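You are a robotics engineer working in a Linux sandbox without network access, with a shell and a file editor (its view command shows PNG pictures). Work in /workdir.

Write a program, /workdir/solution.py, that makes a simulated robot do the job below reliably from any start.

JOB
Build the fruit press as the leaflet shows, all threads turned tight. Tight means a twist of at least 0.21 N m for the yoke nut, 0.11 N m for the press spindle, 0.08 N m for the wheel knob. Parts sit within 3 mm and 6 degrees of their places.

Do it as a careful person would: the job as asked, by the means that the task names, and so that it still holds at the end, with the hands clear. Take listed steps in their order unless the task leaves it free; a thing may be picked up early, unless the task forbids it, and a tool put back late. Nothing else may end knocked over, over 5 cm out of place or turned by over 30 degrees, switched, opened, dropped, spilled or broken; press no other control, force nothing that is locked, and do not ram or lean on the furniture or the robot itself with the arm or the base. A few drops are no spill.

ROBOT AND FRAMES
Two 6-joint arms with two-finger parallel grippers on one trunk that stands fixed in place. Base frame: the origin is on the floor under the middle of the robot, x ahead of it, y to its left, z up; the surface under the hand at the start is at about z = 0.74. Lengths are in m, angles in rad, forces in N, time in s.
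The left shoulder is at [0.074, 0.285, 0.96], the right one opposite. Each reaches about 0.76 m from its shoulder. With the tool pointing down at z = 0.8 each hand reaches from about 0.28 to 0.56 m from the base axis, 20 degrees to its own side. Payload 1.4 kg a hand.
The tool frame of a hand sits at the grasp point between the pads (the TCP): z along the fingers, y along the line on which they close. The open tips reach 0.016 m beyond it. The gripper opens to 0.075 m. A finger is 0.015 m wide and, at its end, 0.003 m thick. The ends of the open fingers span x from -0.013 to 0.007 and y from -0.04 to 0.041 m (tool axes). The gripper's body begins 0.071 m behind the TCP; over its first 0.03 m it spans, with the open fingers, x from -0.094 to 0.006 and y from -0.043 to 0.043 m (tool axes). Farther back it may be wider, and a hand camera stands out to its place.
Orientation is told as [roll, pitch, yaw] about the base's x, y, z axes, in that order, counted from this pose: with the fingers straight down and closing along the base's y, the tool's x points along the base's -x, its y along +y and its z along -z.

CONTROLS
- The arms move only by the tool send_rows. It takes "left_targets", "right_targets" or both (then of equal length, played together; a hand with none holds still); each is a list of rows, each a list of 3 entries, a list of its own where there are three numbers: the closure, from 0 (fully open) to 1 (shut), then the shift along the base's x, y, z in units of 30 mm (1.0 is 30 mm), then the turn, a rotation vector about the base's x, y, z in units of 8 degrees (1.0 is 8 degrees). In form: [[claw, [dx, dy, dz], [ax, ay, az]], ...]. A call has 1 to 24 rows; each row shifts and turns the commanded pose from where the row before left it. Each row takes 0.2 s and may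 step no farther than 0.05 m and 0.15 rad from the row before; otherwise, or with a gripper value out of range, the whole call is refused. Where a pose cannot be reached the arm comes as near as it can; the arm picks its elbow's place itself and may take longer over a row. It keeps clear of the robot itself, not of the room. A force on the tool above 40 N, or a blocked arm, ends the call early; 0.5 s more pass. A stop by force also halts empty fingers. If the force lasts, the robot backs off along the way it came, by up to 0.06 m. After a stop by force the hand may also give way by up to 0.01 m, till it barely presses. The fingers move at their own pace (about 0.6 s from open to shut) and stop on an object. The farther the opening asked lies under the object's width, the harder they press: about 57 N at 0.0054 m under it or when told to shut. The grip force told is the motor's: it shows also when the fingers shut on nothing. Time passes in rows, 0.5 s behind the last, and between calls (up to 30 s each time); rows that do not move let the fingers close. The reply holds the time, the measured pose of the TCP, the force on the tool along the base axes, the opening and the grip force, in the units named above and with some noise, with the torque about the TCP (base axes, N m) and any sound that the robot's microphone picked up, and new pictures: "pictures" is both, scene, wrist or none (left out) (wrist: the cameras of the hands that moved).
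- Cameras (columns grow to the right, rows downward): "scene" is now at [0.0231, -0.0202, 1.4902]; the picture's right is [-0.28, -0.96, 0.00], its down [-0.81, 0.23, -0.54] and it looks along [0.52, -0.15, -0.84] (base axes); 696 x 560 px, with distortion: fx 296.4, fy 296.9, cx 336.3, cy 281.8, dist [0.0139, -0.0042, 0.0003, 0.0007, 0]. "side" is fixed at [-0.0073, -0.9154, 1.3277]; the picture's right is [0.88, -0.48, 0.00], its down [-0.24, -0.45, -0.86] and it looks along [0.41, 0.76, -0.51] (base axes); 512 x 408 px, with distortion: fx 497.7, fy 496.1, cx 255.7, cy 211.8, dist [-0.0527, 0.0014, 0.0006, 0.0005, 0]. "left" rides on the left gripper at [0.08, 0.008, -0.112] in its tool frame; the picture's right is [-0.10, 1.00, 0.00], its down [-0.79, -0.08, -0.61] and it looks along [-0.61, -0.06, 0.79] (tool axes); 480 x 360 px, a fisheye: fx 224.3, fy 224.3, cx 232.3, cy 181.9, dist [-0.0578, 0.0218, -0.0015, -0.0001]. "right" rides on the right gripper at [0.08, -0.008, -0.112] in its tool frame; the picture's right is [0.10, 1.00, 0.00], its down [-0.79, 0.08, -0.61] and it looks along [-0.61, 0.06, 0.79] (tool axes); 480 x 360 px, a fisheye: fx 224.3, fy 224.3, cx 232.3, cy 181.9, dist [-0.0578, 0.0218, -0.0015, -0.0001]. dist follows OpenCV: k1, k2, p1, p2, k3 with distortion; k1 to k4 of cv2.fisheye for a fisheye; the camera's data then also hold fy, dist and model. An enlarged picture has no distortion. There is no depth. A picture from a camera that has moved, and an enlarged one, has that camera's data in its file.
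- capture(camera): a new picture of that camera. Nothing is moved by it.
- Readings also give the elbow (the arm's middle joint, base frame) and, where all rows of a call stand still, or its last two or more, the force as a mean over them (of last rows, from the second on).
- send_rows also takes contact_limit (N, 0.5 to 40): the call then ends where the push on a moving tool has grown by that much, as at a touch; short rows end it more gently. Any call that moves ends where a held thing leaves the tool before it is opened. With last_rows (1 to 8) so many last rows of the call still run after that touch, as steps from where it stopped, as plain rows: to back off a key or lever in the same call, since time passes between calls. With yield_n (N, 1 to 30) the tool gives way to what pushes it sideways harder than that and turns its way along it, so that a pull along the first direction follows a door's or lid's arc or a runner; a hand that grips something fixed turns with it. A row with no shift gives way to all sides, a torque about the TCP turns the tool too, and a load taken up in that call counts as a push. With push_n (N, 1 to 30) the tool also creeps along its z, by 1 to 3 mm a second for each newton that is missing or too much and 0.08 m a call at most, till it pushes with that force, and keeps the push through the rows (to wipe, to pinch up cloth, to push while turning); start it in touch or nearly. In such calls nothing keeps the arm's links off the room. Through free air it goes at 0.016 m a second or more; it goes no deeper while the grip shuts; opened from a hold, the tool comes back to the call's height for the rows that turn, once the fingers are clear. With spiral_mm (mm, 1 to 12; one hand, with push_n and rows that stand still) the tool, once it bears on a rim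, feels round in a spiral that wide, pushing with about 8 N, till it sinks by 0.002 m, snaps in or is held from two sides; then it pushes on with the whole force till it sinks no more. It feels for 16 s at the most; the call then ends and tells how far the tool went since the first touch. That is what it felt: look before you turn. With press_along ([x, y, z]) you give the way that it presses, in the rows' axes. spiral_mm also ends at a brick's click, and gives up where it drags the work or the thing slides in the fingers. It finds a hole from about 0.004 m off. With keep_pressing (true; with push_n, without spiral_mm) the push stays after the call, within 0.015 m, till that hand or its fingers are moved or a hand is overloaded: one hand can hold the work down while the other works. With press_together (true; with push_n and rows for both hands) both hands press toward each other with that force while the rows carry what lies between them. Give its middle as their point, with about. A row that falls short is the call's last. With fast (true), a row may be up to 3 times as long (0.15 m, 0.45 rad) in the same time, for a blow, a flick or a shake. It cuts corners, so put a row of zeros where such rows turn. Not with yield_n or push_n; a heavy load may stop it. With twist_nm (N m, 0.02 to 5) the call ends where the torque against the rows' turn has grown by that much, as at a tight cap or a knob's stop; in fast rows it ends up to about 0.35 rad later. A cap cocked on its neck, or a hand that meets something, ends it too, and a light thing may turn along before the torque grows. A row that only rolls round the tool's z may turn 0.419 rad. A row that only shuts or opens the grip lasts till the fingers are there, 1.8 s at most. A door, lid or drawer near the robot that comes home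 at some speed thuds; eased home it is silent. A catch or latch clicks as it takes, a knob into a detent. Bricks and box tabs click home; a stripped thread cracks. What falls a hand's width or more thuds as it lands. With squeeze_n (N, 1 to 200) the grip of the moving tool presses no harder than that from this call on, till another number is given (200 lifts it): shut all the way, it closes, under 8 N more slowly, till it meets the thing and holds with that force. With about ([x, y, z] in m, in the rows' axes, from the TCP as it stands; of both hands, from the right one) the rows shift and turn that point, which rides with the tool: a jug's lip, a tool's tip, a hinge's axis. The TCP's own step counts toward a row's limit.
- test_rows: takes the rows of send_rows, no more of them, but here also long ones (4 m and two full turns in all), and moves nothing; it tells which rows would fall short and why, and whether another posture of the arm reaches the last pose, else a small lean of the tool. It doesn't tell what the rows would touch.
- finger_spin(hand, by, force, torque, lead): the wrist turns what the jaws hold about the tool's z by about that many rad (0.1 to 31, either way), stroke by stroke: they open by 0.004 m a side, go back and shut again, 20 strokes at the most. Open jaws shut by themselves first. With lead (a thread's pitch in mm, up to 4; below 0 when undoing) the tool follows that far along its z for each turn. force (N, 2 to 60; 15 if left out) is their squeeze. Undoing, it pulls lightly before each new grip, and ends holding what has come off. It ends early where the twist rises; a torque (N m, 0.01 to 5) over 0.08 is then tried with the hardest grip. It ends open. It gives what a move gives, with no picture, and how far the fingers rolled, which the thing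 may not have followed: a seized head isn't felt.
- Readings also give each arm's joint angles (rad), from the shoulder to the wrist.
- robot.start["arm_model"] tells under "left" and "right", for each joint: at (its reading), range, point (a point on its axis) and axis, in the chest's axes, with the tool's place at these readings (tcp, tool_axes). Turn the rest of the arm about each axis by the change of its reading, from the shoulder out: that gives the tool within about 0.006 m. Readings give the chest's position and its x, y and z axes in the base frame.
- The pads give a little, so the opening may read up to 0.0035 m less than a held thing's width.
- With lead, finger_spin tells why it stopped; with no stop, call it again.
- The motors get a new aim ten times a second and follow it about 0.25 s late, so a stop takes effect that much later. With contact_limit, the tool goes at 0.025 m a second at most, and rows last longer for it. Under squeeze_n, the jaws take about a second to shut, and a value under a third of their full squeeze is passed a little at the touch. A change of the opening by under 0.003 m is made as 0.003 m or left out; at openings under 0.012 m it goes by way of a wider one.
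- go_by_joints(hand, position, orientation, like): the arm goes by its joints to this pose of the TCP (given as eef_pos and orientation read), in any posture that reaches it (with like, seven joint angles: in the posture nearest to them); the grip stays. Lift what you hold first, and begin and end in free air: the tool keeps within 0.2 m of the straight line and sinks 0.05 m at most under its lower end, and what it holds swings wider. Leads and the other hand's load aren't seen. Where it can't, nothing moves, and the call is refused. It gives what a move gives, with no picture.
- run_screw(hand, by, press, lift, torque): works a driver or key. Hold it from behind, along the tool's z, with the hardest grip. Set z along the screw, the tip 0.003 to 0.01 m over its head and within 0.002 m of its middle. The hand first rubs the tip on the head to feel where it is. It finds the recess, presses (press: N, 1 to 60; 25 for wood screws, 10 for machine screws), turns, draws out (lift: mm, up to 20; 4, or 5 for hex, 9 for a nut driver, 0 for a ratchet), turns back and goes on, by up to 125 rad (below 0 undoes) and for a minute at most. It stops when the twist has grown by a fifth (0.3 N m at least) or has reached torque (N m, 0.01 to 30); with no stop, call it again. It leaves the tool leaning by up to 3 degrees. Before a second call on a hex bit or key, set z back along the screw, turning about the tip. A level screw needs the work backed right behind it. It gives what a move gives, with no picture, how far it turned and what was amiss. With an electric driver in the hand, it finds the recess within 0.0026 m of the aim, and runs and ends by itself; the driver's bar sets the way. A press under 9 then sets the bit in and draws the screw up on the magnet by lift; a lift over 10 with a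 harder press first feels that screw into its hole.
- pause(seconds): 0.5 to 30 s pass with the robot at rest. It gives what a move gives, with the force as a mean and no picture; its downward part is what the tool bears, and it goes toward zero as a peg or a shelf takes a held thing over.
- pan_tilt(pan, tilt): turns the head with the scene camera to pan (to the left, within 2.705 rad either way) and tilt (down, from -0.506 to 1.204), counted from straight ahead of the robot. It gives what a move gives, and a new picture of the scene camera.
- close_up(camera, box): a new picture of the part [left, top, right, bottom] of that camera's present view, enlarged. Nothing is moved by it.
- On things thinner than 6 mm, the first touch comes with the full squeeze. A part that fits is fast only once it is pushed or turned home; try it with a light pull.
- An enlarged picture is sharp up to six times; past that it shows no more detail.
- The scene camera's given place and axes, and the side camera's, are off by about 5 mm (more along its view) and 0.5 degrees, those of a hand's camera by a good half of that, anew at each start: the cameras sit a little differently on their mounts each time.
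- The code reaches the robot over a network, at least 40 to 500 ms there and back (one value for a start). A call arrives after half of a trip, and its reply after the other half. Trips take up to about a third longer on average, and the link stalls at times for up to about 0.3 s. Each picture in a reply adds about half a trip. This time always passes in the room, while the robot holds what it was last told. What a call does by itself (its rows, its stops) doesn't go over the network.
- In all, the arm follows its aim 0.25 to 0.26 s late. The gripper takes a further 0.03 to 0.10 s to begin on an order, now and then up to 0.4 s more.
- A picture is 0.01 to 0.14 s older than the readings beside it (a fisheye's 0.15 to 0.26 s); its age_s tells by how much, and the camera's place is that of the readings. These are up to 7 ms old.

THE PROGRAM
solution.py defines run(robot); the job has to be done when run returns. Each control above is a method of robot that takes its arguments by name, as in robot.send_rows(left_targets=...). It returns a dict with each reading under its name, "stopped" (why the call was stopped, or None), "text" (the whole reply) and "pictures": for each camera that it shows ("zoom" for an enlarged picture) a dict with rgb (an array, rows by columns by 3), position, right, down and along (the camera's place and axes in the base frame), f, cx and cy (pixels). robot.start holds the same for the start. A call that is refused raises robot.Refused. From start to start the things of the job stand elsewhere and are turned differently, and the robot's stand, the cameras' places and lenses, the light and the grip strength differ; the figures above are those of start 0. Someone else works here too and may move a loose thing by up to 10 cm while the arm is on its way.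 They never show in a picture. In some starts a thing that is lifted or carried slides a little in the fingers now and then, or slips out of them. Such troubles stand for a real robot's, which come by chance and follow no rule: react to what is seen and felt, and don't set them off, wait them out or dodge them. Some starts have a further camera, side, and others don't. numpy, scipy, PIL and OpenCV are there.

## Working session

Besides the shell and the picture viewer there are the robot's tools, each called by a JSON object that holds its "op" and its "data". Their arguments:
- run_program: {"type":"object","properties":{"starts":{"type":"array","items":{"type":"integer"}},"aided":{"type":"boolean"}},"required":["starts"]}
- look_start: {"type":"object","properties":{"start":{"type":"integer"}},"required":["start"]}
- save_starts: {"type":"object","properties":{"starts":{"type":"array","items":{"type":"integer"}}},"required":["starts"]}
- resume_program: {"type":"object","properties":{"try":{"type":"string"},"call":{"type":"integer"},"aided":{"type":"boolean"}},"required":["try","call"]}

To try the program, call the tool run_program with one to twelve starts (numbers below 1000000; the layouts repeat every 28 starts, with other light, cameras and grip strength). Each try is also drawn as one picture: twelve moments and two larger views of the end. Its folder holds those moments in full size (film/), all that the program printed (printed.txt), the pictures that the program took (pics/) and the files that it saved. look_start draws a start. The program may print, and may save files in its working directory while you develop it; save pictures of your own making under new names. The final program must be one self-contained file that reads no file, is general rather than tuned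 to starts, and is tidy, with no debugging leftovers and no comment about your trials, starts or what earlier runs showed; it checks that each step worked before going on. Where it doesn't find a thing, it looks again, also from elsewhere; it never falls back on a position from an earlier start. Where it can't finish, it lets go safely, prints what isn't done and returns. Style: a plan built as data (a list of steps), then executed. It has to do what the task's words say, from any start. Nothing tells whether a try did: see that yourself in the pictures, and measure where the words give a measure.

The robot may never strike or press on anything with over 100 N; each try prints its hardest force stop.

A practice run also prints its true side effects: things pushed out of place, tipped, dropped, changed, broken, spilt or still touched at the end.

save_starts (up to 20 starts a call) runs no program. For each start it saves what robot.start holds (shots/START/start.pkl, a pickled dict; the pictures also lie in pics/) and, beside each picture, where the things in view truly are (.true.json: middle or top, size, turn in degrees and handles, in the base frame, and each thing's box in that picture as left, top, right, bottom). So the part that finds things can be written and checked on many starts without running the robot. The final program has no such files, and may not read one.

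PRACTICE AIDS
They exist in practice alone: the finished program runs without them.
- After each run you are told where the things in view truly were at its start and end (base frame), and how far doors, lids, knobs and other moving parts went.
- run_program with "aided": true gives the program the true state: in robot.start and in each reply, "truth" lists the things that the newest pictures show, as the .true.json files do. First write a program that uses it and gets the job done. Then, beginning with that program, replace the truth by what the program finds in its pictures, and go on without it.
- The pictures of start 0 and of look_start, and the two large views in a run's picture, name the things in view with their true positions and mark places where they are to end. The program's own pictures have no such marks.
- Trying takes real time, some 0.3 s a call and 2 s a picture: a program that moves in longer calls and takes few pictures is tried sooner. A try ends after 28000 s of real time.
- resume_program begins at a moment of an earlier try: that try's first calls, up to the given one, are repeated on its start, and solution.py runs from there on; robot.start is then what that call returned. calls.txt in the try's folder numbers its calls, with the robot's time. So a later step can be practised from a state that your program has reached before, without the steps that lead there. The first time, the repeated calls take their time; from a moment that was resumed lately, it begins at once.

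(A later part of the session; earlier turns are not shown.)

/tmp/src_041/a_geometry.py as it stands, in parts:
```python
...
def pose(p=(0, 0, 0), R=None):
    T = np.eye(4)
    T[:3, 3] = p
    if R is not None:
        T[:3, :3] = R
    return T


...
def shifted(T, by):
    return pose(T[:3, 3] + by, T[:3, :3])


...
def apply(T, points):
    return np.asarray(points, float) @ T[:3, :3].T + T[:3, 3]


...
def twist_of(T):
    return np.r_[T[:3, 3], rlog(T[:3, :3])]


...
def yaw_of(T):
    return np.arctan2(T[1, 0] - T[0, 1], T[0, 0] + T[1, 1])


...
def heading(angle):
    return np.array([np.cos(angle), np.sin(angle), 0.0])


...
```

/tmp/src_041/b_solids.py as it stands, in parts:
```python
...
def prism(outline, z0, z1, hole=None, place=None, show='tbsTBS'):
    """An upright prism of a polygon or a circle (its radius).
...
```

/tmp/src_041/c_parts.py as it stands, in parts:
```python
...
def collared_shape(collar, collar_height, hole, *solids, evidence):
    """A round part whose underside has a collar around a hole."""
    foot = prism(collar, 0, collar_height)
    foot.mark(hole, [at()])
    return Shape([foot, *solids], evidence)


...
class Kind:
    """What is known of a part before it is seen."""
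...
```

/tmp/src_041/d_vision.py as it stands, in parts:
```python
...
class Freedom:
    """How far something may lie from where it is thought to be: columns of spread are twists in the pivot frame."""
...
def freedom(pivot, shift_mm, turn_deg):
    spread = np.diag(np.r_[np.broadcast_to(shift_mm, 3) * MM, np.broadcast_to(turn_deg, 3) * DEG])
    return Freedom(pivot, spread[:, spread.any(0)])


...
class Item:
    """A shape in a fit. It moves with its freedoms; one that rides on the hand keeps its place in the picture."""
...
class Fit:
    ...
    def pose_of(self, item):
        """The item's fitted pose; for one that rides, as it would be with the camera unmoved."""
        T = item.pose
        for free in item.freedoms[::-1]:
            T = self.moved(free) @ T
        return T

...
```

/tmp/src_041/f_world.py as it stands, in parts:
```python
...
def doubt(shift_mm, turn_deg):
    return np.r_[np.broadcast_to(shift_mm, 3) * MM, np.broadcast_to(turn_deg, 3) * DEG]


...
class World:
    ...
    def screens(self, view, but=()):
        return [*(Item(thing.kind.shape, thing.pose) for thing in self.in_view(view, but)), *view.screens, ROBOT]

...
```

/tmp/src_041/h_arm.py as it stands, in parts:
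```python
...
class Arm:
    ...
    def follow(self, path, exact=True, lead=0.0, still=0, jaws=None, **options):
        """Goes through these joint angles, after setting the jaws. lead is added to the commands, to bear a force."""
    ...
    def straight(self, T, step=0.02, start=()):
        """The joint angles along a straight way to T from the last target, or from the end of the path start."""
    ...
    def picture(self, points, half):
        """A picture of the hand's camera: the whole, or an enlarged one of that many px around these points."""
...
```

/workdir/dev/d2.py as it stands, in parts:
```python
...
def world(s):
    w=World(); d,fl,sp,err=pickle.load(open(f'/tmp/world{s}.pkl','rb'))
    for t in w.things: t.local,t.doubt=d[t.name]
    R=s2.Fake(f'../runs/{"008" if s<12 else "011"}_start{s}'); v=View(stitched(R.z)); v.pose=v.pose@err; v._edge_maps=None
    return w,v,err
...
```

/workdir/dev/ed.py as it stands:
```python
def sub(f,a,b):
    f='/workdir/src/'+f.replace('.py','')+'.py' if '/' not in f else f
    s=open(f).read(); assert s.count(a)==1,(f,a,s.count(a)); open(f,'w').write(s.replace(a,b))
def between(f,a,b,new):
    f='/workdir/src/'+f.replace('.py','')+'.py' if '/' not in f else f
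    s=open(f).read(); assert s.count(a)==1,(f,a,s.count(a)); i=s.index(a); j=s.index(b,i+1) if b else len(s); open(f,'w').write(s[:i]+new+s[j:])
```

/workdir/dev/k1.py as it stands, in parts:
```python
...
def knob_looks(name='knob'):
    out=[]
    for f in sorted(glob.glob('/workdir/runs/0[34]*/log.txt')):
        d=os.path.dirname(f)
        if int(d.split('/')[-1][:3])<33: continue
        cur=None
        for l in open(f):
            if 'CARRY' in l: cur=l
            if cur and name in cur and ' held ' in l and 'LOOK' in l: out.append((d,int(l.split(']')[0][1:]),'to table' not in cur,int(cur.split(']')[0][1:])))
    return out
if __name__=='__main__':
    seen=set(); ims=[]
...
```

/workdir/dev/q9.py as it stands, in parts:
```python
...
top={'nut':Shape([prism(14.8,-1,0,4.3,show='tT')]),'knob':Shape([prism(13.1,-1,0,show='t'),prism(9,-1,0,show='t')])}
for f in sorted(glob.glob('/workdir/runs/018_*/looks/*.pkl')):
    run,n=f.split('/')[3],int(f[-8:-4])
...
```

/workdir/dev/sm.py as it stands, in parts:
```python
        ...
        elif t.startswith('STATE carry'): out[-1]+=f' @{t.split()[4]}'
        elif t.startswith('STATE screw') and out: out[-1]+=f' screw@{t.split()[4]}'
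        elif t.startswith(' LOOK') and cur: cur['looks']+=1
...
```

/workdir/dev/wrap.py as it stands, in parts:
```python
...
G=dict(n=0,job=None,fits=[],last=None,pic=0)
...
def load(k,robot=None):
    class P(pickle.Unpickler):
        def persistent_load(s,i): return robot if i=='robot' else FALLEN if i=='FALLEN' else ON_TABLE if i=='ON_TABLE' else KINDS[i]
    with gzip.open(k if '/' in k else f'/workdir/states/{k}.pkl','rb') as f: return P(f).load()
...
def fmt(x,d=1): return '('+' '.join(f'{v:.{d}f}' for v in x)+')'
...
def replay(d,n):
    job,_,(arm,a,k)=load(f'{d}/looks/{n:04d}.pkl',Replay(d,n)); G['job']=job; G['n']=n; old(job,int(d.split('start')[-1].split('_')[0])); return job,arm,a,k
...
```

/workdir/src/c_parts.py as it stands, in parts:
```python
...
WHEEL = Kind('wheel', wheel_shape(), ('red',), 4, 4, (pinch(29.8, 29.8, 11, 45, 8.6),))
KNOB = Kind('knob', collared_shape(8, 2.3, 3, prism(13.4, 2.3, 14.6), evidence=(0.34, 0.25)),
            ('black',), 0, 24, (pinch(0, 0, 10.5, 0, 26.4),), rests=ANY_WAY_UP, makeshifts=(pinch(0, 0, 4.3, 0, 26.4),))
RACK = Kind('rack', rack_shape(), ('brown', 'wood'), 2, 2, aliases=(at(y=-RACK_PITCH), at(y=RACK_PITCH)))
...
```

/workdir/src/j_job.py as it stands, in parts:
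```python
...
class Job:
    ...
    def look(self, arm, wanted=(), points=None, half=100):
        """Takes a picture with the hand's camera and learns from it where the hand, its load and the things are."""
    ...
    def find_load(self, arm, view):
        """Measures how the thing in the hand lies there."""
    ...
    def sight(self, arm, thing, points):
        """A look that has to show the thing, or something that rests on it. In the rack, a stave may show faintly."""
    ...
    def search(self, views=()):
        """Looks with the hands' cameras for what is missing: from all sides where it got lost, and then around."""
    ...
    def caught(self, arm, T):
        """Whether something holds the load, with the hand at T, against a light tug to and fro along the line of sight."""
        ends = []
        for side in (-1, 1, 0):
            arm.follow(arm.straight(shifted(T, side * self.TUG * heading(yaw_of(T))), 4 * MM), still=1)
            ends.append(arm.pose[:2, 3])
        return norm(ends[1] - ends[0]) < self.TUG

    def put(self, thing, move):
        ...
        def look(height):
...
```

View /workdir/v/a.png

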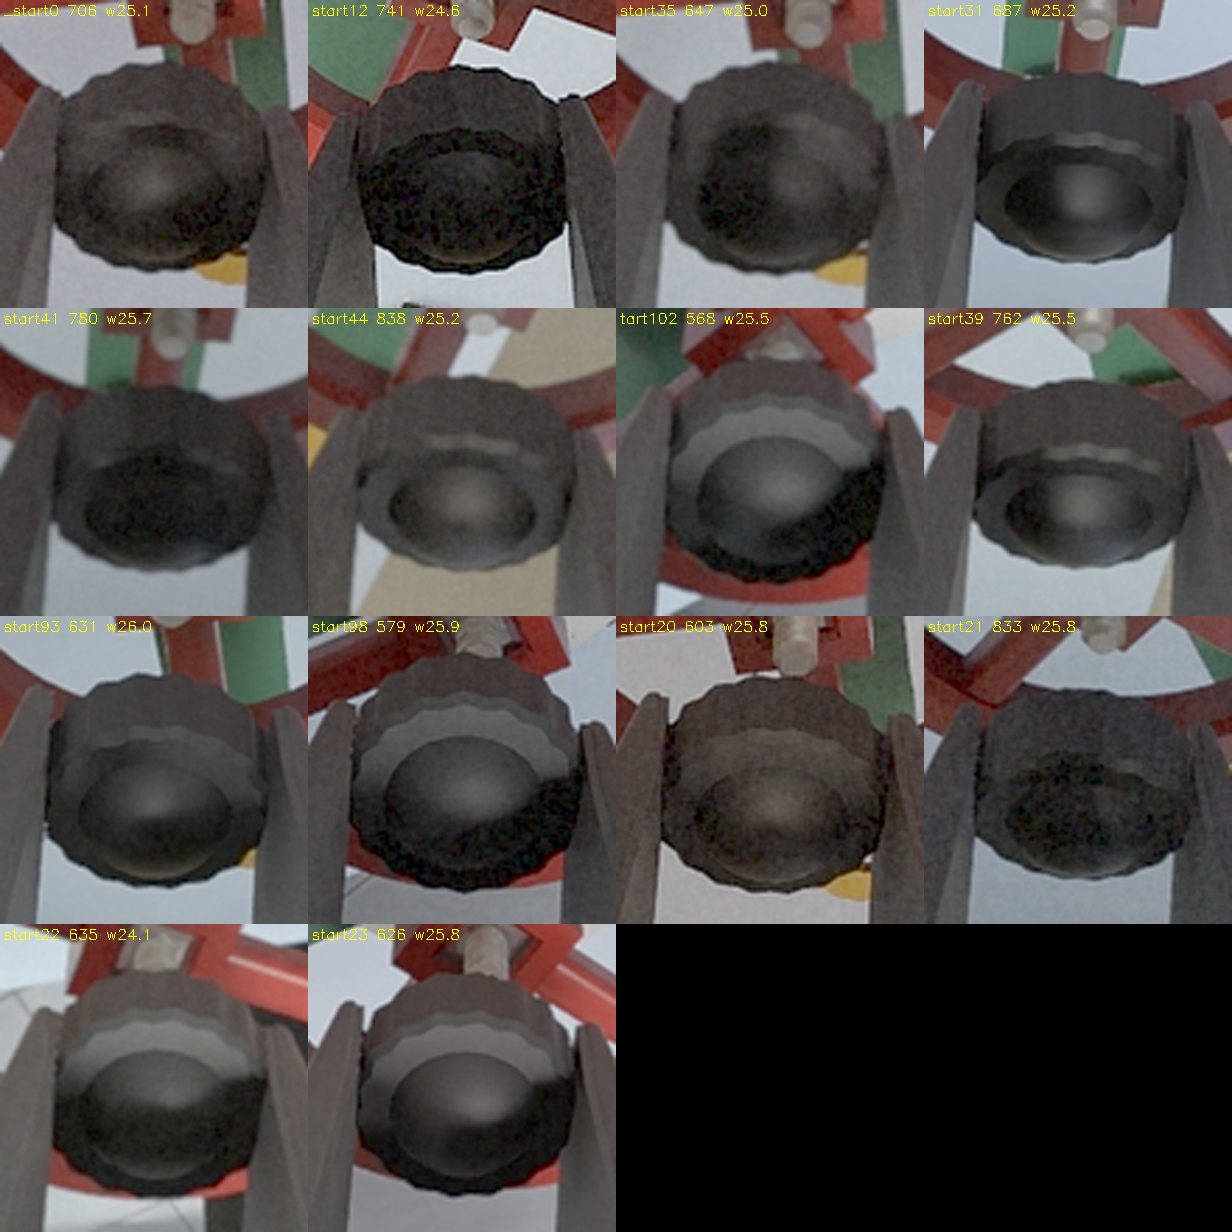

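```bash
cd /workdir/dev; export OMP_NUM_THREADS=1 OPENBLAS_NUM_THREADS=1; cat > k2.py <<'E'
from k1 import *
def collect(name='knob'):
    data=[]; seen={}
    for d,n,final,c in knob_looks(name):
        if (d,c) in seen: continue
        seen[d,c]=1
        job,arm,a,k=replay(d,n); view=arm.picture(a[1] if len(a)>1 else None,100); view.pose=arm.pose@arm.mount
        data.append(dict(tag=f'{d[-11:]} {n}',view=view,screens=arm.screens(),T=arm.pose@arm.first_hold,hand=arm.pose,hold=arm.first_hold,held=True,final=final))
        m=max(int(f[-8:-4]) for f in glob.glob(d+'/looks/*.pkl') if int(f[-8:-4])<n)
        job,arm,a,k=replay(d,m); view=Job.look.__closure__ and job.look(arm,*a,**k); t=[t for t in job.world.things if t in a[0]][-1]
        data.append(dict(tag=f'{d[-11:]} {m}',view=view,screens=view.screens,T=t.pose,held=False))
    return data
def fit(shape,x,doubts=doubt((1.5,0.5,0.3),(1,2,1))):
    view=x['view']
    if x['held']:
        pivot=x['hand']@pose(PAD,ry(np.arctan2(x['hold'][0,2],x['hold'][2,2]))); s=apply(inv(pivot),view.pose[:3,3]); ways=np.eye(6)
        ways[:3,0],ways[:3,2]=np.cross([0,1,0],s)/norm(s),pivot[2,:3]*[1,0,1]; free=Freedom(pivot,ways*doubts)
    else: free=freedom(x['T'],(2,2,0.3),0)
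    it=Item(shape,x['T'],(free,)); F=Fit(view,[it],None,x['screens']).search(); return F,it
def model(p):
    R,zb,zt,c,Rd=p
    return collared_shape(8,zb,3,prism(R,zb,zt),prism(R-c,zt,zt+c,show='t'),prism(Rd,zt+c,zt+c+2,show='b'),evidence=(0.34,0.25))
if __name__=='__main__':
    os.chdir('/tmp'); data=collect(); print(len(data))
    for x in data: x['view'].screens=[]
    def score(shape):
        r=[fit(shape,x) for x in data]; return np.mean([it.match for F,it in r]),np.mean([F.hits.sum() for F,it in r])
    print('old',score(KNOB.shape))
    p=np.array([13.1,2.8,13.8,1.0,9.2]); best=score(model(p)); print(p,best)
    for step in (0.5,0.25):
        for rep in range(2):
            for k in range(5):
                for s in (step,-step):
                    while True:
                        q=p.copy(); q[k]+=s*(0.5 if k in(0,3) else 1); r=score(model(q))
                        if r[0]>best[0]: p,best=q,r
                        else: break
            print(p,best,flush=True)
E
timeout 560 python3 k2.py
```

```text
50
old (np.float64(0.5586113469163874), np.float64(61.25565757637785))
[13.1  2.8 13.8  1.   9.2] (np.float64(0.48610708382183654), np.float64(97.74798009839776))
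[13.6  4.8 13.8  1.   9.2] (np.float64(0.6382984292233733), np.float64(124.67366940100477))
[13.85  4.8  13.8   1.    9.2 ] (np.float64(0.6511539116107598), np.float64(127.16500943952569))
[13.725  4.8   13.8    1.     8.95 ] (np.float64(0.6544692122337835), np.float64(126.7908624101848))
[13.725  4.8   13.8    1.     8.95 ] (np.float64(0.6544692122337835), np.float64(126.7908624101848))
```

```bash
cd /workdir/dev; export OMP_NUM_THREADS=1 OPENBLAS_NUM_THREADS=1; cat > k3.py <<'E'
from k2 import *
def truth_hold(d,c):
    for l in open(d+'/log.txt'):
        if 'STATE screw' in l and int(l.split(']')[0][1:])>c:
            job,n,(thing,place,grasp,start)=load(l.split()[3]); a=grasp.arm
            return a.pose,place.entry
def rows(name,models):
    seen={}; out=[]
    for d,n,final,c in knob_looks(name):
        if not final: continue
        tr=truth_hold(d,c)
        if not tr: continue
        first=(d,c) not in seen; seen[d,c]=seen.get((d,c),0)+1
        if seen[d,c]>2: continue
        job,arm,a,k=replay(d,n); view=arm.picture(a[1] if len(a)>1 else None,100); view.pose=arm.pose@arm.mount
        if first: h0=arm.first_hold
        x=dict(view=view,screens=arm.screens(),T=arm.pose@h0,hand=arm.pose,hold=h0,held=True)
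        H,E=tr; ax=rz(-yaw_of(H)); res=[]; s=f'{d[-11:]} {n} '
        def err(hold): return ax@((H@hold)[:3,3]-E[:3,3])*1e3
        s+='taken'+fmt(err(h0)); res.append(err(h0))
        for m in models:
            F,it=fit(m,x); hold=inv(arm.pose)@F.pose_of(it); e=err(hold); res.append(e)
            s+=f'  {ms(it)}'+fmt(e)+f' p{np.degrees(twist_of(hold@inv(h0))[4]):.0f}'
        print(s); 
        if 'start22' not in d: out.append(res)
    out=np.array(out); print(out.mean(0).round(2),out.std(0).round(2))
if __name__=='__main__':
    os.chdir('/tmp'); rows('knob',[KNOB.shape,model([13.7,4.8,13.8,1,9])])
E
timeout 560 python3 k3.py
```

```text
/033_start0 706 taken(-0.1 -1.1 -0.5)  83/45/37(-0.2 -1.1 -0.1) p3  170/57/44(0.3 -1.0 0.0) p0
/033_start0 708 taken(-0.1 -1.1 -0.5)  84/46/38(-0.1 -1.2 -0.1) p3  172/53/43(0.3 -1.1 0.0) p0
033_start12 741 taken(-0.3 0.9 0.8)  81/44/29(-0.3 0.8 1.4) p4  161/53/31(0.3 0.8 1.5) p0
033_start12 743 taken(-0.3 0.9 0.8)  80/48/38(-0.2 0.9 1.5) p3  160/54/36(0.3 0.8 1.5) p0
034_start35 647 taken(-1.2 -1.2 -0.4)  84/40/27(-1.3 -1.3 -0.0) p4  168/56/46(-0.8 -1.0 0.0) p0
034_start35 649 taken(-1.2 -1.2 -0.4)  84/41/25(-1.4 -1.1 -0.0) p4  168/50/37(-0.8 -1.0 0.0) p0
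037_start31 687 taken(-2.3 -1.4 1.0)  84/53/47(-2.3 -1.4 0.7) p-1  174/73/68(-2.3 -1.4 1.1) p1
037_start31 689 taken(-2.3 -1.4 1.0)  86/57/39(-2.3 -1.4 0.7) p-1  169/73/68(-2.2 -1.4 1.1) p0
037_start41 780 taken(1.8 -1.5 -1.1)  95/45/38(1.9 -1.3 -0.5) p2  174/49/40(2.2 -1.3 -0.4) p-1
037_start41 782 taken(1.8 -1.5 -1.1)  89/43/30(1.9 -1.4 -0.5) p2  174/53/42(2.2 -1.3 -0.4) p-0
037_start44 838 taken(-0.8 -1.8 1.4)  85/47/34(-0.7 -1.6 1.2) p-1  170/67/63(-0.7 -1.6 1.6) p0
037_start44 840 taken(-0.8 -1.8 1.4)  88/45/30(-1.2 -1.4 1.7) p3  170/69/65(-0.7 -1.7 1.7) p0
40_start102 568 taken(0.9 -0.6 0.9)  90/60/48(0.2 -0.6 0.8) p5  177/68/51(0.8 -0.6 1.0) p1
40_start102 571 taken(0.9 -0.6 0.9)  90/53/46(0.3 -0.6 0.8) p5  176/62/45(0.8 -0.6 0.9) p1
040_start39 762 taken(-0.5 -1.3 0.9)  88/48/31(-0.9 -1.2 0.6) p1  172/68/58(-0.9 -1.3 1.0) p3
040_start39 765 taken(-0.5 -1.3 0.9)  88/53/30(-0.9 -1.3 0.6) p1  171/72/61(-0.9 -1.3 1.0) p3
040_start93 631 taken(-0.9 -1.2 1.1)  103/49/43(-1.1 -1.2 0.9) p-1  179/66/58(-0.8 -1.2 1.3) p1
040_start93 633 taken(-0.9 -1.2 1.1)  105/51/34(-1.1 -1.3 1.0) p-1  179/66/55(-0.8 -1.2 1.3) p1
040_start98 579 taken(0.6 -0.6 0.7)  100/56/52(-0.2 -0.5 0.2) p4  179/67/51(0.0 -0.6 0.4) p0
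040_start98 581 taken(0.6 -0.6 0.7)  103/53/50(-0.6 -0.5 0.2) p4  180/63/43(-0.1 -0.5 0.3) p1
041_start20 603 taken(1.7 -1.1 -0.1)  90/46/34(1.9 -1.1 0.0) p-1  180/54/40(2.1 -1.1 0.4) p-0
041_start20 606 taken(1.7 -1.1 -0.1)  90/45/34(1.6 -1.1 0.2) p3  180/57/39(2.0 -1.0 0.4) p0
041_start21 833 taken(1.7 -1.0 -0.3)  97/47/44(1.7 -0.7 0.3) p2  173/47/37(2.0 -0.9 0.3) p-1
041_start21 835 taken(1.7 -1.0 -0.3)  92/50/42(1.7 -0.7 0.3) p2  173/56/40(2.0 -0.9 0.3) p-1
041_start22 635 taken(-9.3 0.3 1.1)  77/48/40(-9.9 0.4 0.8) p3  157/64/41(-9.4 0.3 0.9) p-1
041_start22 638 taken(-9.3 0.3 1.1)  78/56/47(-9.9 0.3 0.6) p-1  157/69/41(-9.6 0.3 0.8) p-0
041_start23 626 taken(0.4 -0.5 -0.2)  93/56/53(-0.0 -0.3 -0.3) p4  179/69/49(0.3 -0.3 -0.2) p0
041_start23 629 taken(0.4 -0.5 -0.2)  100/50/43(0.1 -0.4 -0.2) p3  179/61/45(0.4 -0.3 -0.1) p-0
[[ 0.07 -0.95  0.31]
 [-0.13 -0.9   0.44]
 [ 0.2  -0.88  0.61]] [[1.2  0.64 0.76]
 [1.24 0.61 0.59]
 [1.29 0.61 0.65]]
```

```bash
cd /workdir/dev; export OMP_NUM_THREADS=1 OPENBLAS_NUM_THREADS=1; cat > e_.py <<'E'
from ed import *
sub('c_parts','''KNOB = Kind('knob', collared_shape(8, 2.3, 3, prism(13.4, 2.3, 14.6), evidence=(0.34, 0.25)),
            ('black',), 0, 24,''','''KNOB = Kind('knob', collared_shape(8, 4.5, 3, prism(13.7, 4.5, 13.6), prism(12.7, 13.6, 14.6, show='t'),
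                                   prism(9, 14.6, 15, show='b'), evidence=(0.34, 0.25)),
            ('black',), 0, 24,''')
sub('j_job','''        """Whether something holds the load, with the hand at T, against a light tug to and fro along the line of sight."""
        ends = []
        for side in (-1, 1, 0):
            arm.follow(arm.straight(shifted(T, side * self.TUG * heading(yaw_of(T))), 4 * MM), still=1)
            ends.append(arm.pose[:2, 3])
        return norm(ends[1] - ends[0]) < self.TUG
''','''        """Whether something holds the load, with the hand at T, against a light tug each way along the line of sight."""
        for side, leeway in ((-1, 0.6), (1, 0.6), (0, 0.4)):
            arm.follow(arm.straight(shifted(T, side * self.TUG * heading(yaw_of(T))), 4 * MM), still=1)
            if norm(arm.pose[:2, 3] - T[:2, 3]) > leeway * self.TUG:
                return False
        return True
''')
E
python3 e_.py; cat > k4.py <<'E'
from k1 import *
os.chdir('/tmp')
D=Job.HOLD_DOUBTS
V=[D,(D[0],doubt((0.25,0.7,3),(2,6,2))),(doubt((0.6,0.5,0.3),(1,2,1)),doubt((0.25,0.7,3),(2,6,2)))]
for name in sys.argv[1:]:
    st={}
    for d,n,final,c in knob_looks(name):
        first=(d,c) not in st
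        if not first and st[d,c]['k']>=2: continue
        job,arm,a,k=replay(d,n); view=arm.picture(a[1] if len(a)>1 else None,100); view.pose,view.screens=arm.pose@arm.mount,arm.screens()
        if first: st[d,c]=dict(h0=arm.first_hold,k=0,**{str(i):(arm.hold,arm.first_hold) for i in range(len(V))})
        S=st[d,c]; S['k']+=1; s=f"{name} {d[-7:]} {n}{'F' if final else 't'}"; big=0
        for i,v in enumerate(V):
            job.HOLD_DOUBTS=v; arm.hold,arm.first_hold=S[str(i)]; G['fits']=[]; job.find_load(arm,view); S[str(i)]=arm.hold,arm.first_hold
            cen=arm.held.kind.shape.centre*[1,1,0]; e=(apply(arm.hold,cen)-apply(S['h0'],cen))*1e3; big=max(big,abs(e).max())
            s+=' | '+','.join(f'{f.items[0].weakest*100:.0f}' for f in G['fits'])+fmt(e)
        if big>0.9: print(s)
    print(name,len(st),'carries')
E
timeout 560 python3 k4.py knob nut 'thrust cap'
```

```text
knob start41 780F | 39,41(0.9 0.2 0.6) | 39,40(0.9 0.2 0.6) | 39,40(0.9 0.2 0.6)
knob start20 587t | 68(-1.2 0.1 -0.6) | 68(-1.2 0.1 -0.6) | 68(-1.1 0.1 -0.7)
knob start23 59t | 53,53(-1.5 0.0 -1.0) | 53,48(-1.5 0.0 -1.0) | 53,48(-1.4 0.0 -1.1)
knob 25 carries
nut start12 65t | 73(-1.4 0.0 -1.1) | 73(-1.4 0.0 -1.1) | 74(-1.3 0.0 -1.2)
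nut start12 502F | 67(-0.9 -0.3 -0.3) | 67(-0.9 -0.3 -0.3) | 67(-0.9 -0.3 -0.4)
nut start12 504F | 59(-0.9 -0.2 -0.3) | 59(-0.9 -0.2 -0.3) | 58,61(-0.9 -0.3 -0.4)
nut start35 47t | 69(-1.0 0.0 -0.2) | 69(-1.0 0.0 -0.2) | 69(-1.0 0.0 -0.3)
nut start31 65t | 74(-1.1 0.1 -0.4) | 74(-1.1 0.1 -0.4) | 75(-1.0 0.1 -0.5)
nut start39 597F | 65(1.0 0.0 0.9) | 65(1.0 0.0 0.9) | 66(0.9 0.0 1.0)
nut start39 599F | 70(0.9 0.0 0.9) | 70(0.9 0.0 0.9) | 71(0.8 0.0 1.0)
nut start23 456t | 64(-1.5 0.1 -1.1) | 64(-1.5 0.1 -1.1) | 64(-1.5 0.1 -1.1)
nut 46 carries
thrust cap start12 48t | 72(-1.0 -0.2 -0.5) | 72(-1.0 -0.2 -0.5) | 71(-0.9 -0.2 -0.6)
thrust cap 24 carries
```

```bash
cd /workdir; ls; ls dev runs | head -100; cat dev/allsurvey.sh; cat dev/sol_full.py; wc -l src/*.py
```

```text
dev
mont.py
pics
runs
shots
solution.py
src
start0
states
v
worlds
dev:
O0.pkl
__pycache__
allplan.sh
allsurvey.sh
b1.py
b2.py
b3.py
b4.py
b5.py
b6.py
ba.py
ba1.pkl
c1.py
c2.py
cal.pkl
cam.py
crop.py
d1.py
d2.py
d3.py
d4.py
dims.py
drop.py
e1.py
e1_0.pkl
e1_1.pkl
e1_2.pkl
e1_3.pkl
e2.py
e3.py
e4.py
e_.py
ed.py
f1.py
f2.py
f3.py
f4.py
f5.py
fd.py
g1.py
g2.py
g3.py
g4.py
g5.py
h1.py
k1.py
k2.py
k3.py
k4.py
kin.py
lib.py
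log.txt
lt.py
mont_path.py
ov
ov.py
p1.py
p2.py
p3.py
q1.py
q2.py
q3.py
q4.py
q5.py
q6.py
q7.py
q8.py
q9.py
refit.py
s1.py
s2.py
s3.py
s4.py
s5.py
shapes_p.py
sm.py
sol_full.py
sol_mix.py
sol_part.py
sol_probe.py
sol_survey.py
t1.py
t2.py
t3.py
t_.py
tmpq.py
truthw.py
unused.py
w1.py
wrap.py
xscrew.py
xscrew2.py
zoom.py

runs:
002_start0
003_start0
004_start0
005_start0
export OMP_NUM_THREADS=1 OPENBLAS_NUM_THREADS=1; cd /workdir/dev
python3 s2.py 008_start{0..9} > /tmp/sa.txt 2>&1 & python3 s2.py 008_start{10,11} 011_start{12..19} > /tmp/sb.txt 2>&1; wait; cat /tmp/sa.txt /tmp/sb.txt | sed 's/array//g'
import sys
sys.path.insert(0,'/workdir/dev')
from drop import *
def run(robot):
    try:
        job,_=begin(robot); plan=make_plan(job.world)
        try:
            for step in plan: job.do(step)
        except Exception: crash()
        job.retire(); save('end'); print([s.text for s in plan if job.left(s)])
    except Exception: crash()
   185 src/a_geometry.py
   194 src/b_solids.py
   135 src/c_parts.py
   290 src/d_vision.py
   111 src/e_survey.py
   395 src/f_world.py
    64 src/g_head.py
   314 src/h_arm.py
   408 src/i_planner.py
   526 src/j_job.py
    56 src/k_plan.py
  2678 total
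```

```bash
cd /workdir; cat dev/s2.py; timeout 560 bash dev/allsurvey.sh | cut -c1-260 | head -80
```

```text
from wrap import *
class Fake:
    def __init__(s,d):
        fs=[f for f in sorted(glob.glob(d+'/pics/*_scene.png')) if int(os.path.basename(f).split('_')[0])<14]; s.full=loadpic(fs[-1]); n=int(os.path.basename(fs[-1]).split('_')[0]); s.z=[]
        while os.path.exists(f:=f'{d}/pics/{(n:=n+1):03d}_zoom.png') and (p:=loadpic(f))['position'][2]>1.4: s.z.append(p)
    def capture(s,camera): return {'pictures':{'scene':s.full}}
def survey(d):
    R=Fake(d); w=World(); H=Head(R,w)
    def enl(whole,points): H.v=H._view(stitched(R.z)); return H.v
    H.enlarged=enl; fits=[]; f0=w.fit; w.fit=lambda *a,**k:(fits.append(f0(*a,**k)),fits[-1])[1]
    H.survey(); del w.fit; return w,H,fits[-1],R
def topmap(w,k=2):
    T=w.terrain(); im=cv2.applyColorMap(np.clip(np.sqrt(T.heights/800.)*255,0,255).astype('uint8'),cv2.COLORMAP_JET)
    im[(np.kron(w.spare>0,np.ones((5,5)))>0)&(T.heights==0)]=(200,200,200)
    return im[::-1,::-1][::k,::k].copy()
def dumpw(w,s):
    class P(pickle.Pickler):
        def persistent_id(s,o): return o.name if isinstance(o,Kind) else None
    for t in w.things: t.sighting=None
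    os.makedirs('/workdir/worlds',exist_ok=True)
    with gzip.open(f'/workdir/worlds/{s}.pkl','wb',1) as f: P(f).dump(w)
if __name__=='__main__':
  for d in sys.argv[1:]:
    t0=time.time(); w,H,F,R=survey('../runs/'+d); s=int(d.split('start')[1]); errs=[]
    names={'press base':w.base,'sieve base':w.sieve,'top hoop':w.hoop,'press block':w.block,'thrust cap':w.cap,'press yoke':w.yoke}
    for t in truth(s%28):
        th=names.get(t['name'])
        if th and th.located: errs.append(np.round((th.middle[:2]-t['centre'][:2])*1000).astype(int).tolist())
    print(s,round(time.time()-t0),'missing',[t.name for t in w.things if not t.located],' '.join(f'{t.name.split()[-1][:4]}{t.sighting.match*100:.0f}' for t in w.things[:13] if t.sighting),'err',np.abs(errs-np.mean(errs,0)).max().round())
    cv2.imwrite(f'../v/s{s}.png',draw(F,1)); cv2.imwrite(f'../v/m{s}.png',topmap(w,3)); dumpw(w,s)
0 17 missing [] base87 rack85 siev71 hoop85 bloc92 yoke91 hold86 whee67 cap94 nut85 nut78 knob87 spin56 err 10.0
1 15 missing [] base87 rack84 siev76 hoop82 bloc93 yoke94 hold88 whee71 cap84 nut79 nut80 knob87 spin51 err 11.0
2 15 missing [] base89 rack81 siev78 hoop85 bloc92 yoke94 hold93 whee68 cap90 nut87 nut81 knob86 spin59 err 11.0
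3 15 missing [] base85 rack87 siev69 hoop85 bloc92 yoke92 hold86 whee68 cap91 nut87 nut86 knob78 spin56 err 10.0
4 15 missing [] base88 rack86 siev76 hoop87 bloc92 yoke94 hold88 whee71 cap92 nut85 nut84 knob86 spin59 err 11.0
5 14 missing [] base87 rack85 siev82 hoop80 bloc89 yoke94 hold88 whee70 cap86 nut82 nut78 knob79 spin45 err 10.0
6 15 missing [] base89 rack85 siev76 hoop83 bloc93 yoke91 hold86 whee71 cap91 nut77 nut77 knob87 spin48 err 10.0
7 15 missing ['thrust cap', 'second nut', 'knob'] base89 rack85 siev79 hoop85 bloc92 yoke91 hold89 whee73 nut84 spin55 err 10.0
8 17 missing [] base89 rack86 siev78 hoop86 bloc92 yoke95 hold95 whee72 cap93 nut78 nut80 knob85 spin57 err 10.0
9 15 missing [] base87 rack82 siev83 hoop84 bloc90 yoke94 hold90 whee74 cap88 nut82 nut77 knob84 spin51 err 10.0dev/allsurvey.sh: line 2: 14808 Killed                     python3 s2.py 008_start{10,11} 011_start{12..19} > /tmp/sb.txt 2>&1
```

```bash
cd /workdir; cat src/c_parts.py src/e_survey.py
```

```text
# ---------------------------------------------------------------- the parts (mm)

POST_X, POST_SHOULDER, STUD_TOP, DISH_FLOOR = 94.2, 142.0, 172.0, 22.0
SIEVE_FLOOR, SIEVE_TOP, STAVE_RING, STAVE_LENGTH = 3.0, 18.0, 50.0, 76.0
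HOOP_SKIRT, BLOCK_TOP, CAP_SOCKET, CAP_HEIGHT, YOKE_TOP, BUSH_TOP = 12.0, 84.0, 13.5, 17.0, 16.0, 24.0
THREAD_FOOT, HEX_FOOT, HEX_TOP, SQUARE_TOP, SPINDLE_TOP, WHEEL_TOP = 33.5, 64.2, 82.5, 94.8, 108.0, 13.0
RACK_PITCH, RACK_FLOOR, HOLDER_FLOOR, NUT_SEAT = 55.0, 8.0, 7.5, POST_SHOULDER + YOKE_TOP
NUT_LEAD_IN, SPINDLE_LEAD_IN, KNOB_LEAD_IN = 6.0, 3.7, 5.0

# log(red / green) and log(blue / green), less the table's; how far they may stray; how pale they may get
COLOURS = {'table': (0, 0, 0.12, 0), 'cream': (0.14, -0.23, 0.07, 0.7), 'steel': (0.12, -0.13, 0.05, 0.8),
           'green': (-0.42, -0.25, 0.2, 0.5), 'wood': (0.41, -0.52, 0.11, 0.55), 'brown': (0.42, -0.33, 0.12, 0.6),
           'copper': (0.62, -0.55, 0.14, 0.4), 'brass': (0.32, -1.1, 0.17, 0.35), 'red': (1.4, -0.3, 0.3, 0.45),
           'black': (0.1, -0.1, 0.12, 0.7)}


def around(count, place, phase=0.0):
    """Copies of a place, evenly turned about z."""
    return [at(R=rz(phase + 2 * np.pi * k / count)) @ place for k in range(count)]


def base_shape():
    """Which of its two like sides bears the spout is left open."""
    solids = [prism(79.8, 18.5, 33, 75.1, show='tT'), prism(75.1, 3, DISH_FLOOR, show='t')]
    solids += [prism(rectangle(4.4, 11), DISH_FLOOR, 25.6, place=place, show='tb')
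               for place in around(4, at(64.4), np.pi / 4)]
    for side in around(2, at()):
        solids += [prism(5, 0, 22, place=side @ at(0, -80, 17, rx(np.pi / 2)), show=''),
                   prism(rectangle(31.4, 28.5), 0, 20.8, place=side @ at(93.7), show='tb'),
                   prism(7.4, 20.8, POST_SHOULDER, place=side @ at(POST_X)),
                   prism(3.8, POST_SHOULDER, STUD_TOP, place=side @ at(POST_X), show='ts')]
    return Shape(solids)


def sieve_shape():
    side = np.array([[45.6, 12.4], [54.4, 12.4]])
    wedge = np.vstack([side, (side * [1, -1] @ rz(np.pi / 5)[:2, :2].T)[::-1]])
    walls = ((57.4, 55.9, SIEVE_TOP, 'tbsT'), (55.9, 54.4, 16.4, 'T'), (45.6, 44.1, 16.4, 'tb'), (44.1, 42.6, SIEVE_TOP, 'tTBS'))
    return Shape([prism(60.4, 0, SIEVE_FLOOR, show='t')]
                 + [prism(polygon(10, outer), SIEVE_FLOOR, top, polygon(10, inner), show=show)
                    for outer, inner, top, show in walls]
                 + [prism(wedge, SIEVE_FLOOR, 17, place=place, show='t') for place in around(10, at())])


def rack_shape():
    return Shape([prism(rectangle(95.7, 272.4), 0, RACK_FLOOR, show='b'),
                  prism(rectangle(46.5, 272.4), RACK_FLOOR, 23.7, show='ts')]
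                 + [prism(rectangle(14.9, 272.4), RACK_FLOOR, 23.7, place=place, show='ts')
                    for place in around(2, at(40.4))])


def yoke_shape():
    bar = prism(rectangle(214.3, 26), 0, YOKE_TOP)
    bar.mark(4.4, around(2, at(POST_X, z=YOKE_TOP)))
    return Shape([bar, prism(12.6, YOKE_TOP, BUSH_TOP, 8.8, show='tbsT')])


def spindle_shape():
    return Shape([prism(5.8, 0, THREAD_FOOT, show='bs'), prism(6.9, THREAD_FOOT, HEX_FOOT, show='s'),
                  prism(polygon(6, 10.8), HEX_FOOT, HEX_TOP), prism(rectangle(9, 9), HEX_TOP, SQUARE_TOP),
                  prism(2.4, SQUARE_TOP, SPINDLE_TOP)])


def wheel_shape():
    return Shape([prism(46.3, 1.5, WHEEL_TOP, 38.1), prism(rectangle(20, 20), 0, WHEEL_TOP, rectangle(11.2, 11.2))]
                 + [prism(rectangle(28, 7.2), 2.9, 9.5, place=place, show='tb') for place in around(4, at(24))])


def collared_shape(collar, collar_height, hole, *solids, evidence):
    """A round part whose underside has a collar around a hole."""
    foot = prism(collar, 0, collar_height)
    foot.mark(hole, [at()])
    return Shape([foot, *solids], evidence)


def pinch(x, y, z, axis_deg, width):
    """A place for the pads: a frame between them whose y is the closing line, and the width there."""
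    return at(x, y, z, rz((axis_deg - 90) * DEG)), width * MM


@dataclass(eq=False)
class Kind:
    """What is known of a part before it is seen."""
    name: str
    shape: Shape
    colours: tuple
    looks: int               # turns about z at which it looks the same; 0 where it is round
    folds: int               # turns about z at which it fits the hand and its place
    pinches: tuple = ()
    aliases: tuple = ()      # poses in its own frame at which it looks much the same, though it is not
    rests: tuple = ()        # how else than upright it may lie on the table
    makeshifts: tuple = ()   # pinches that only do for bringing it to where it is taken anew
    topples: bool = False    # whether it stands badly on the bare table
    leans: tuple = ()        # how it may lean on other things after a fall

    @property
    def flips(self):
        return any(R[2, 2] < -0.9 for R in self.rests)


ANY_WAY_UP = (ry(np.pi / 2), ry(np.pi))
BASE = Kind('base', base_shape(), ('cream', 'green', 'steel'), 2, 2,
            tuple(pinch(*77.5 * heading(angle * DEG)[:2], 31, angle, 4.7) for angle in range(30, 151, 10)),
            tuple(around(4, at())[1:]))
SIEVE = Kind('sieve', sieve_shape(), ('steel',), 10, 10, (pinch(STAVE_RING, 0, 11, 0, 14.8), pinch(STAVE_RING, 0, 14, 0, 14.8)))
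STAVE = Kind('stave', Shape([prism(rectangle(7.8, 23.6), 0, STAVE_LENGTH)], (0.48, 0.3)), ('wood',), 2, 2,
             (pinch(0, 0, 70, 0, 8),), rests=(ry(np.pi / 2), rx(np.pi / 2)),
             makeshifts=(*(pinch(x, 0, 68, 90, 23.6) for x in (0, 4, 6.5)), *(pinch(0, y, 68, 0, 8) for y in (8, 14))),
             topples=True, leans=tuple(turn(lean * DEG) for turn in (ry, rx) for lean in (72, 50, 25)))
HOOP = Kind('hoop', Shape([prism(polygon(10, 58.4), HOOP_SKIRT, 14.9, polygon(10, 45.6), show='tTB'),
                           prism(polygon(10, 58.4), 0, HOOP_SKIRT, polygon(10, 55), show='bs')]),
            ('steel',), 10, 10, (pinch(52.2, 0, 13, 0, 12.7),))
BLOCK = Kind('block', Shape([prism(40.1, 0, 13.5), prism(13.8, 13.5, BLOCK_TOP)]), ('wood',), 0, 24,
             (pinch(0, 0, 76, 0, 27.6),), rests=(ry(110.5 * DEG),))
CAP = Kind('cap', collared_shape(17.2, CAP_HEIGHT, 14.8, evidence=(0.48, 0.36)), ('copper',), 0, 24,
           (pinch(0, 0, 12, 0, 34.2),), rests=ANY_WAY_UP, makeshifts=(pinch(0, 0, 5, 0, 34.2),))
YOKE = Kind('yoke', yoke_shape(), ('green', 'brass'), 2, 2, (pinch(0, 0, 11, 90, 26),), rests=(rx(np.pi / 2),),
            makeshifts=(*(pinch(0, 0, z, 0, 25.2) for z in (23, 26)), *(pinch(x, 0, 12, 90, 26) for x in (28, 45))))
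NUT = Kind('nut', collared_shape(8.1, 4, 4.5, prism(14.4, 4, 15.4, 4.4, show='tbsT'), evidence=(0.41, 0.31)), ('brass',), 0, 24,
           (pinch(0, 0, 10.5, 0, 29.4),), rests=ANY_WAY_UP, makeshifts=(pinch(0, 0, 5, 0, 29.4),))
SPINDLE = Kind('spindle', spindle_shape(), ('steel',), 2, 6, (pinch(0, 0, 75, 0, 21.6),), tuple(around(24, at())[1:12]),
               rests=(ry(85.5 * DEG),), makeshifts=(pinch(0, 0, 75, 30, 23.5),), topples=True)
WHEEL = Kind('wheel', wheel_shape(), ('red',), 4, 4, (pinch(29.8, 29.8, 11, 45, 8.6),))
KNOB = Kind('knob', collared_shape(8, 4.5, 3, prism(13.7, 4.5, 13.6), prism(12.7, 13.6, 14.6, show='t'),
                                   prism(9, 14.6, 15, show='b'), evidence=(0.34, 0.25)),
            ('black',), 0, 24, (pinch(0, 0, 10.5, 0, 26.4),), rests=ANY_WAY_UP, makeshifts=(pinch(0, 0, 4.3, 0, 26.4),))
RACK = Kind('rack', rack_shape(), ('brown', 'wood'), 2, 2, aliases=(at(y=-RACK_PITCH), at(y=RACK_PITCH)))
HOLDER = Kind('holder', Shape([prism(rectangle(59.2, 59.2), 0, HOLDER_FLOOR, show='tb'),
                               prism(15.7, HOLDER_FLOOR, 33.4, 6.4, show='tbsT')]), ('brown',), 4, 4)

LEAST_MATCH = {BASE: 0.45, RACK: 0.5, SIEVE: 0.5, HOOP: 0.6, BLOCK: 0.7, YOKE: 0.7, HOLDER: 0.5, WHEEL: 0.48, CAP: 0.76,
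               NUT: 0.62, KNOB: 0.66, STAVE: 0.73, SPINDLE: 0.6}      # share of edges that have to be in a picture
RACK_SLOTS = [at(row, RACK_PITCH * k, RACK_FLOOR) for row in (-28.1, 28.1) for k in range(-2, 3)]


# ---------------------------------------------------------------- finding things in a wide picture

def ground_grid(step, z=TABLE_Z):
    """Points on the table's plane, as far as any arm reaches."""
    x, y = np.meshgrid(np.arange(0.08, 0.9, step), np.arange(-0.8, 0.8, step), indexing='ij')
    points = np.c_[x.ravel(), y.ravel(), np.full(x.size, z)]
    return points[np.min([norm(points[:, :2] - SHOULDER[hand][:2], axis=1) for hand in HANDS], 0) < 0.8]


def stitched(tiles):
    """One picture out of enlarged pictures from one place."""
    f = np.mean([tile['f'] for tile in tiles])
    boxes = np.array([(np.array([[0, 0], tile['rgb'].shape[1::-1]]) - [tile['cx'], tile['cy']]) * f / tile['f']
                      for tile in tiles])
    low = boxes[:, 0].min(0)
    size = tuple((boxes[:, 1].max(0) - low).astype(int).tolist())
    rgb = np.zeros((size[1], size[0], 3), np.uint8)
    for tile, box in zip(tiles, boxes):
        warp = np.c_[np.eye(2) * f / tile['f'], box[0] - low]
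        cv2.warpAffine(tile['rgb'], warp, size, rgb, cv2.INTER_CUBIC, cv2.BORDER_TRANSPARENT)
    return {**tiles[0], 'rgb': rgb, 'f': f, 'cx': -low[0], 'cy': -low[1]}


class Palette:
    """The colours of a picture, counted from that of the table, which is what most of the work area shows."""

    def __init__(self, view):
        rgb = cv2.GaussianBlur(view.rgb.astype(np.float32), (0, 0), 1.0)
        logs, self.masks = np.log(rgb + 3), {}
        self.bleached = {'cream': rgb.min(2) > 240, 'table': rgb[..., 2] > np.maximum(249, rgb[..., 0] - 1)}
        self.chroma, self.light = logs[..., [0, 2]] - logs[..., 1:2], logs[..., 1]
        pixels = view.project(ground_grid(0.008))
        columns, rows = pixels[view.inside(pixels)].round().astype(int).T
        lit = self.light[rows, columns] > np.percentile(self.light[rows, columns], 80) - 0.6
        chroma, light = self.chroma[rows, columns][lit], self.light[rows, columns][lit]
        blueness = chroma[:, 1] - chroma[:, 0]
        table = np.abs(blueness - np.percentile(blueness, 80)) < 0.07
        self.chroma -= np.median(chroma[table], 0)
        self.light -= np.median(light[table])

    def mask(self, names):
        """How much each pixel is like one of these colours, which bright light may bleach."""
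        if not self.masks.keys() >= set(names):
            for name in set(names) - self.masks.keys():
                colour, spread = np.float32(COLOURS[name][:2]), COLOURS[name][2]
                strength = np.clip(self.chroma @ colour / max(colour @ colour, 1e-6), COLOURS[name][3], 1.3)
                stray = ((self.chroma - strength[..., None] * colour) ** 2).sum(2)
                self.masks[name] = np.exp(-0.5 * stray / (spread * (0.5 + 0.5 * strength)) ** 2)
                if name == 'black':
                    self.masks[name] *= self.light < cv2.blur(self.light, (61, 61)) - 0.3
                if name in self.bleached:
                    self.masks[name] = np.maximum(self.masks[name], 0.5 * self.bleached[name])
        return np.max([self.masks[name] for name in names], 0)


def outline_from_above(shape, rest):
    """Edge points, points on the top, and points on the table around it, for a shape that lies in the pose rest."""
    edges = np.c_[apply(rest, shape.edges[:, :3]), shape.edges[:, 3:] @ rest[:3, :3].T]
    eye = apply(inv(rest), UP * 5)
    edges = edges[~shape.hides(shape.edges[:, :3], eye) & (np.abs(edges[:, 5]) < 0.7)]
    skin = apply(rest, shape.skin)
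    low, high = skin.min(0)[:2] - 0.012, skin.max(0)[:2] + 0.012
    x, y = np.random.default_rng(0).uniform(low, high, (1500, 2)).T
    z = np.max([solid.heights(rest, x, y) for solid in shape.solids], 0)
    tops, beside = np.c_[x, y, z][z > 0], np.c_[x, y, 0 * x][z <= 0]
    return edges[np.linspace(0, len(edges) - 1, 70).astype(int)], tops[:40], beside[:25]


def candidates(view, mask, shape, rest, looks, places, count=4):
    """The likeliest poses of a shape on the table, by the picture's edges and by its colour's mask, if that is given."""
    edges, tops, beside = outline_from_above(shape, rest)
    reach = norm(tops[:, :2], axis=1).max()
    turns = [rz(yaw) for yaw in (np.arange(0, 2 * np.pi / looks, min(0.25, 0.005 / reach)) if looks else [0])]
    places = places[view.inside(view.project(places))]
    if not len(places):
        return []
    mask = None if mask is None else np.pad(mask, 1)

    def scores(places, turns, maps=None):
        pixels, slopes = (a.astype(np.float32) for a in view.slopes(places))

        def cells(points):
            where = (slopes.reshape(-1, 3) @ points.T.astype(np.float32)).reshape(len(places), 2, -1) + pixels[..., None]
            return tuple(np.clip(where[:, k] + 1.5, 0, view.size[k] + 1).astype(np.int32) for k in (1, 0))
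        rows = np.zeros((len(turns), len(places)))
        for row, turn in zip(rows, turns):
            if mask is not None:
                row += 0.4 * mask[cells(tops @ turn.T)].mean(1) - 0.4 * mask[cells(beside @ turn.T)].mean(1)
            if maps is not None:
                along = slopes @ turn @ edges[:, 3:].T
                direction = np.round(np.arctan2(along[:, 0], -along[:, 1]) / (np.pi / 8)).astype(int) % 8
                row += maps[(direction, *cells(edges[:, :3] @ turn.T))].mean(1)
        return rows
    rough = scores(places, turns[::2], view.edge_maps(9)) if mask is None else scores(places, turns[::4])
    places = places[np.argsort(-rough.max(0))[:500]]
    places = (places[:, None] + np.array(list(itertools.product((-2, 2), (-2, 2), (0,)))) * MM).reshape(-1, 3)
    table, found = scores(places, turns, view.edge_maps()), []
    for _ in range(count):
        turn, place = np.unravel_index(table.argmax(), table.shape)
        found.append(pose(places[place], turns[turn]) @ rest)
        table[:, norm(places - places[place], axis=1) < min(0.5 * reach, 0.012)] = -9
    return found


def colour_share(view, mask, shape, T, rest, screens):
    """How much of the visible top of a shape at T has its colour."""
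    points = apply(T @ inv(rest), outline_from_above(shape, rest)[1])
    pixels = view.project(points[~hidden(points, view.pose[:3, 3], screens)])
    return mask[tuple(pixels[view.inside(pixels)].round().astype(int).T[::-1])].sum() / max(len(pixels), 10)
```

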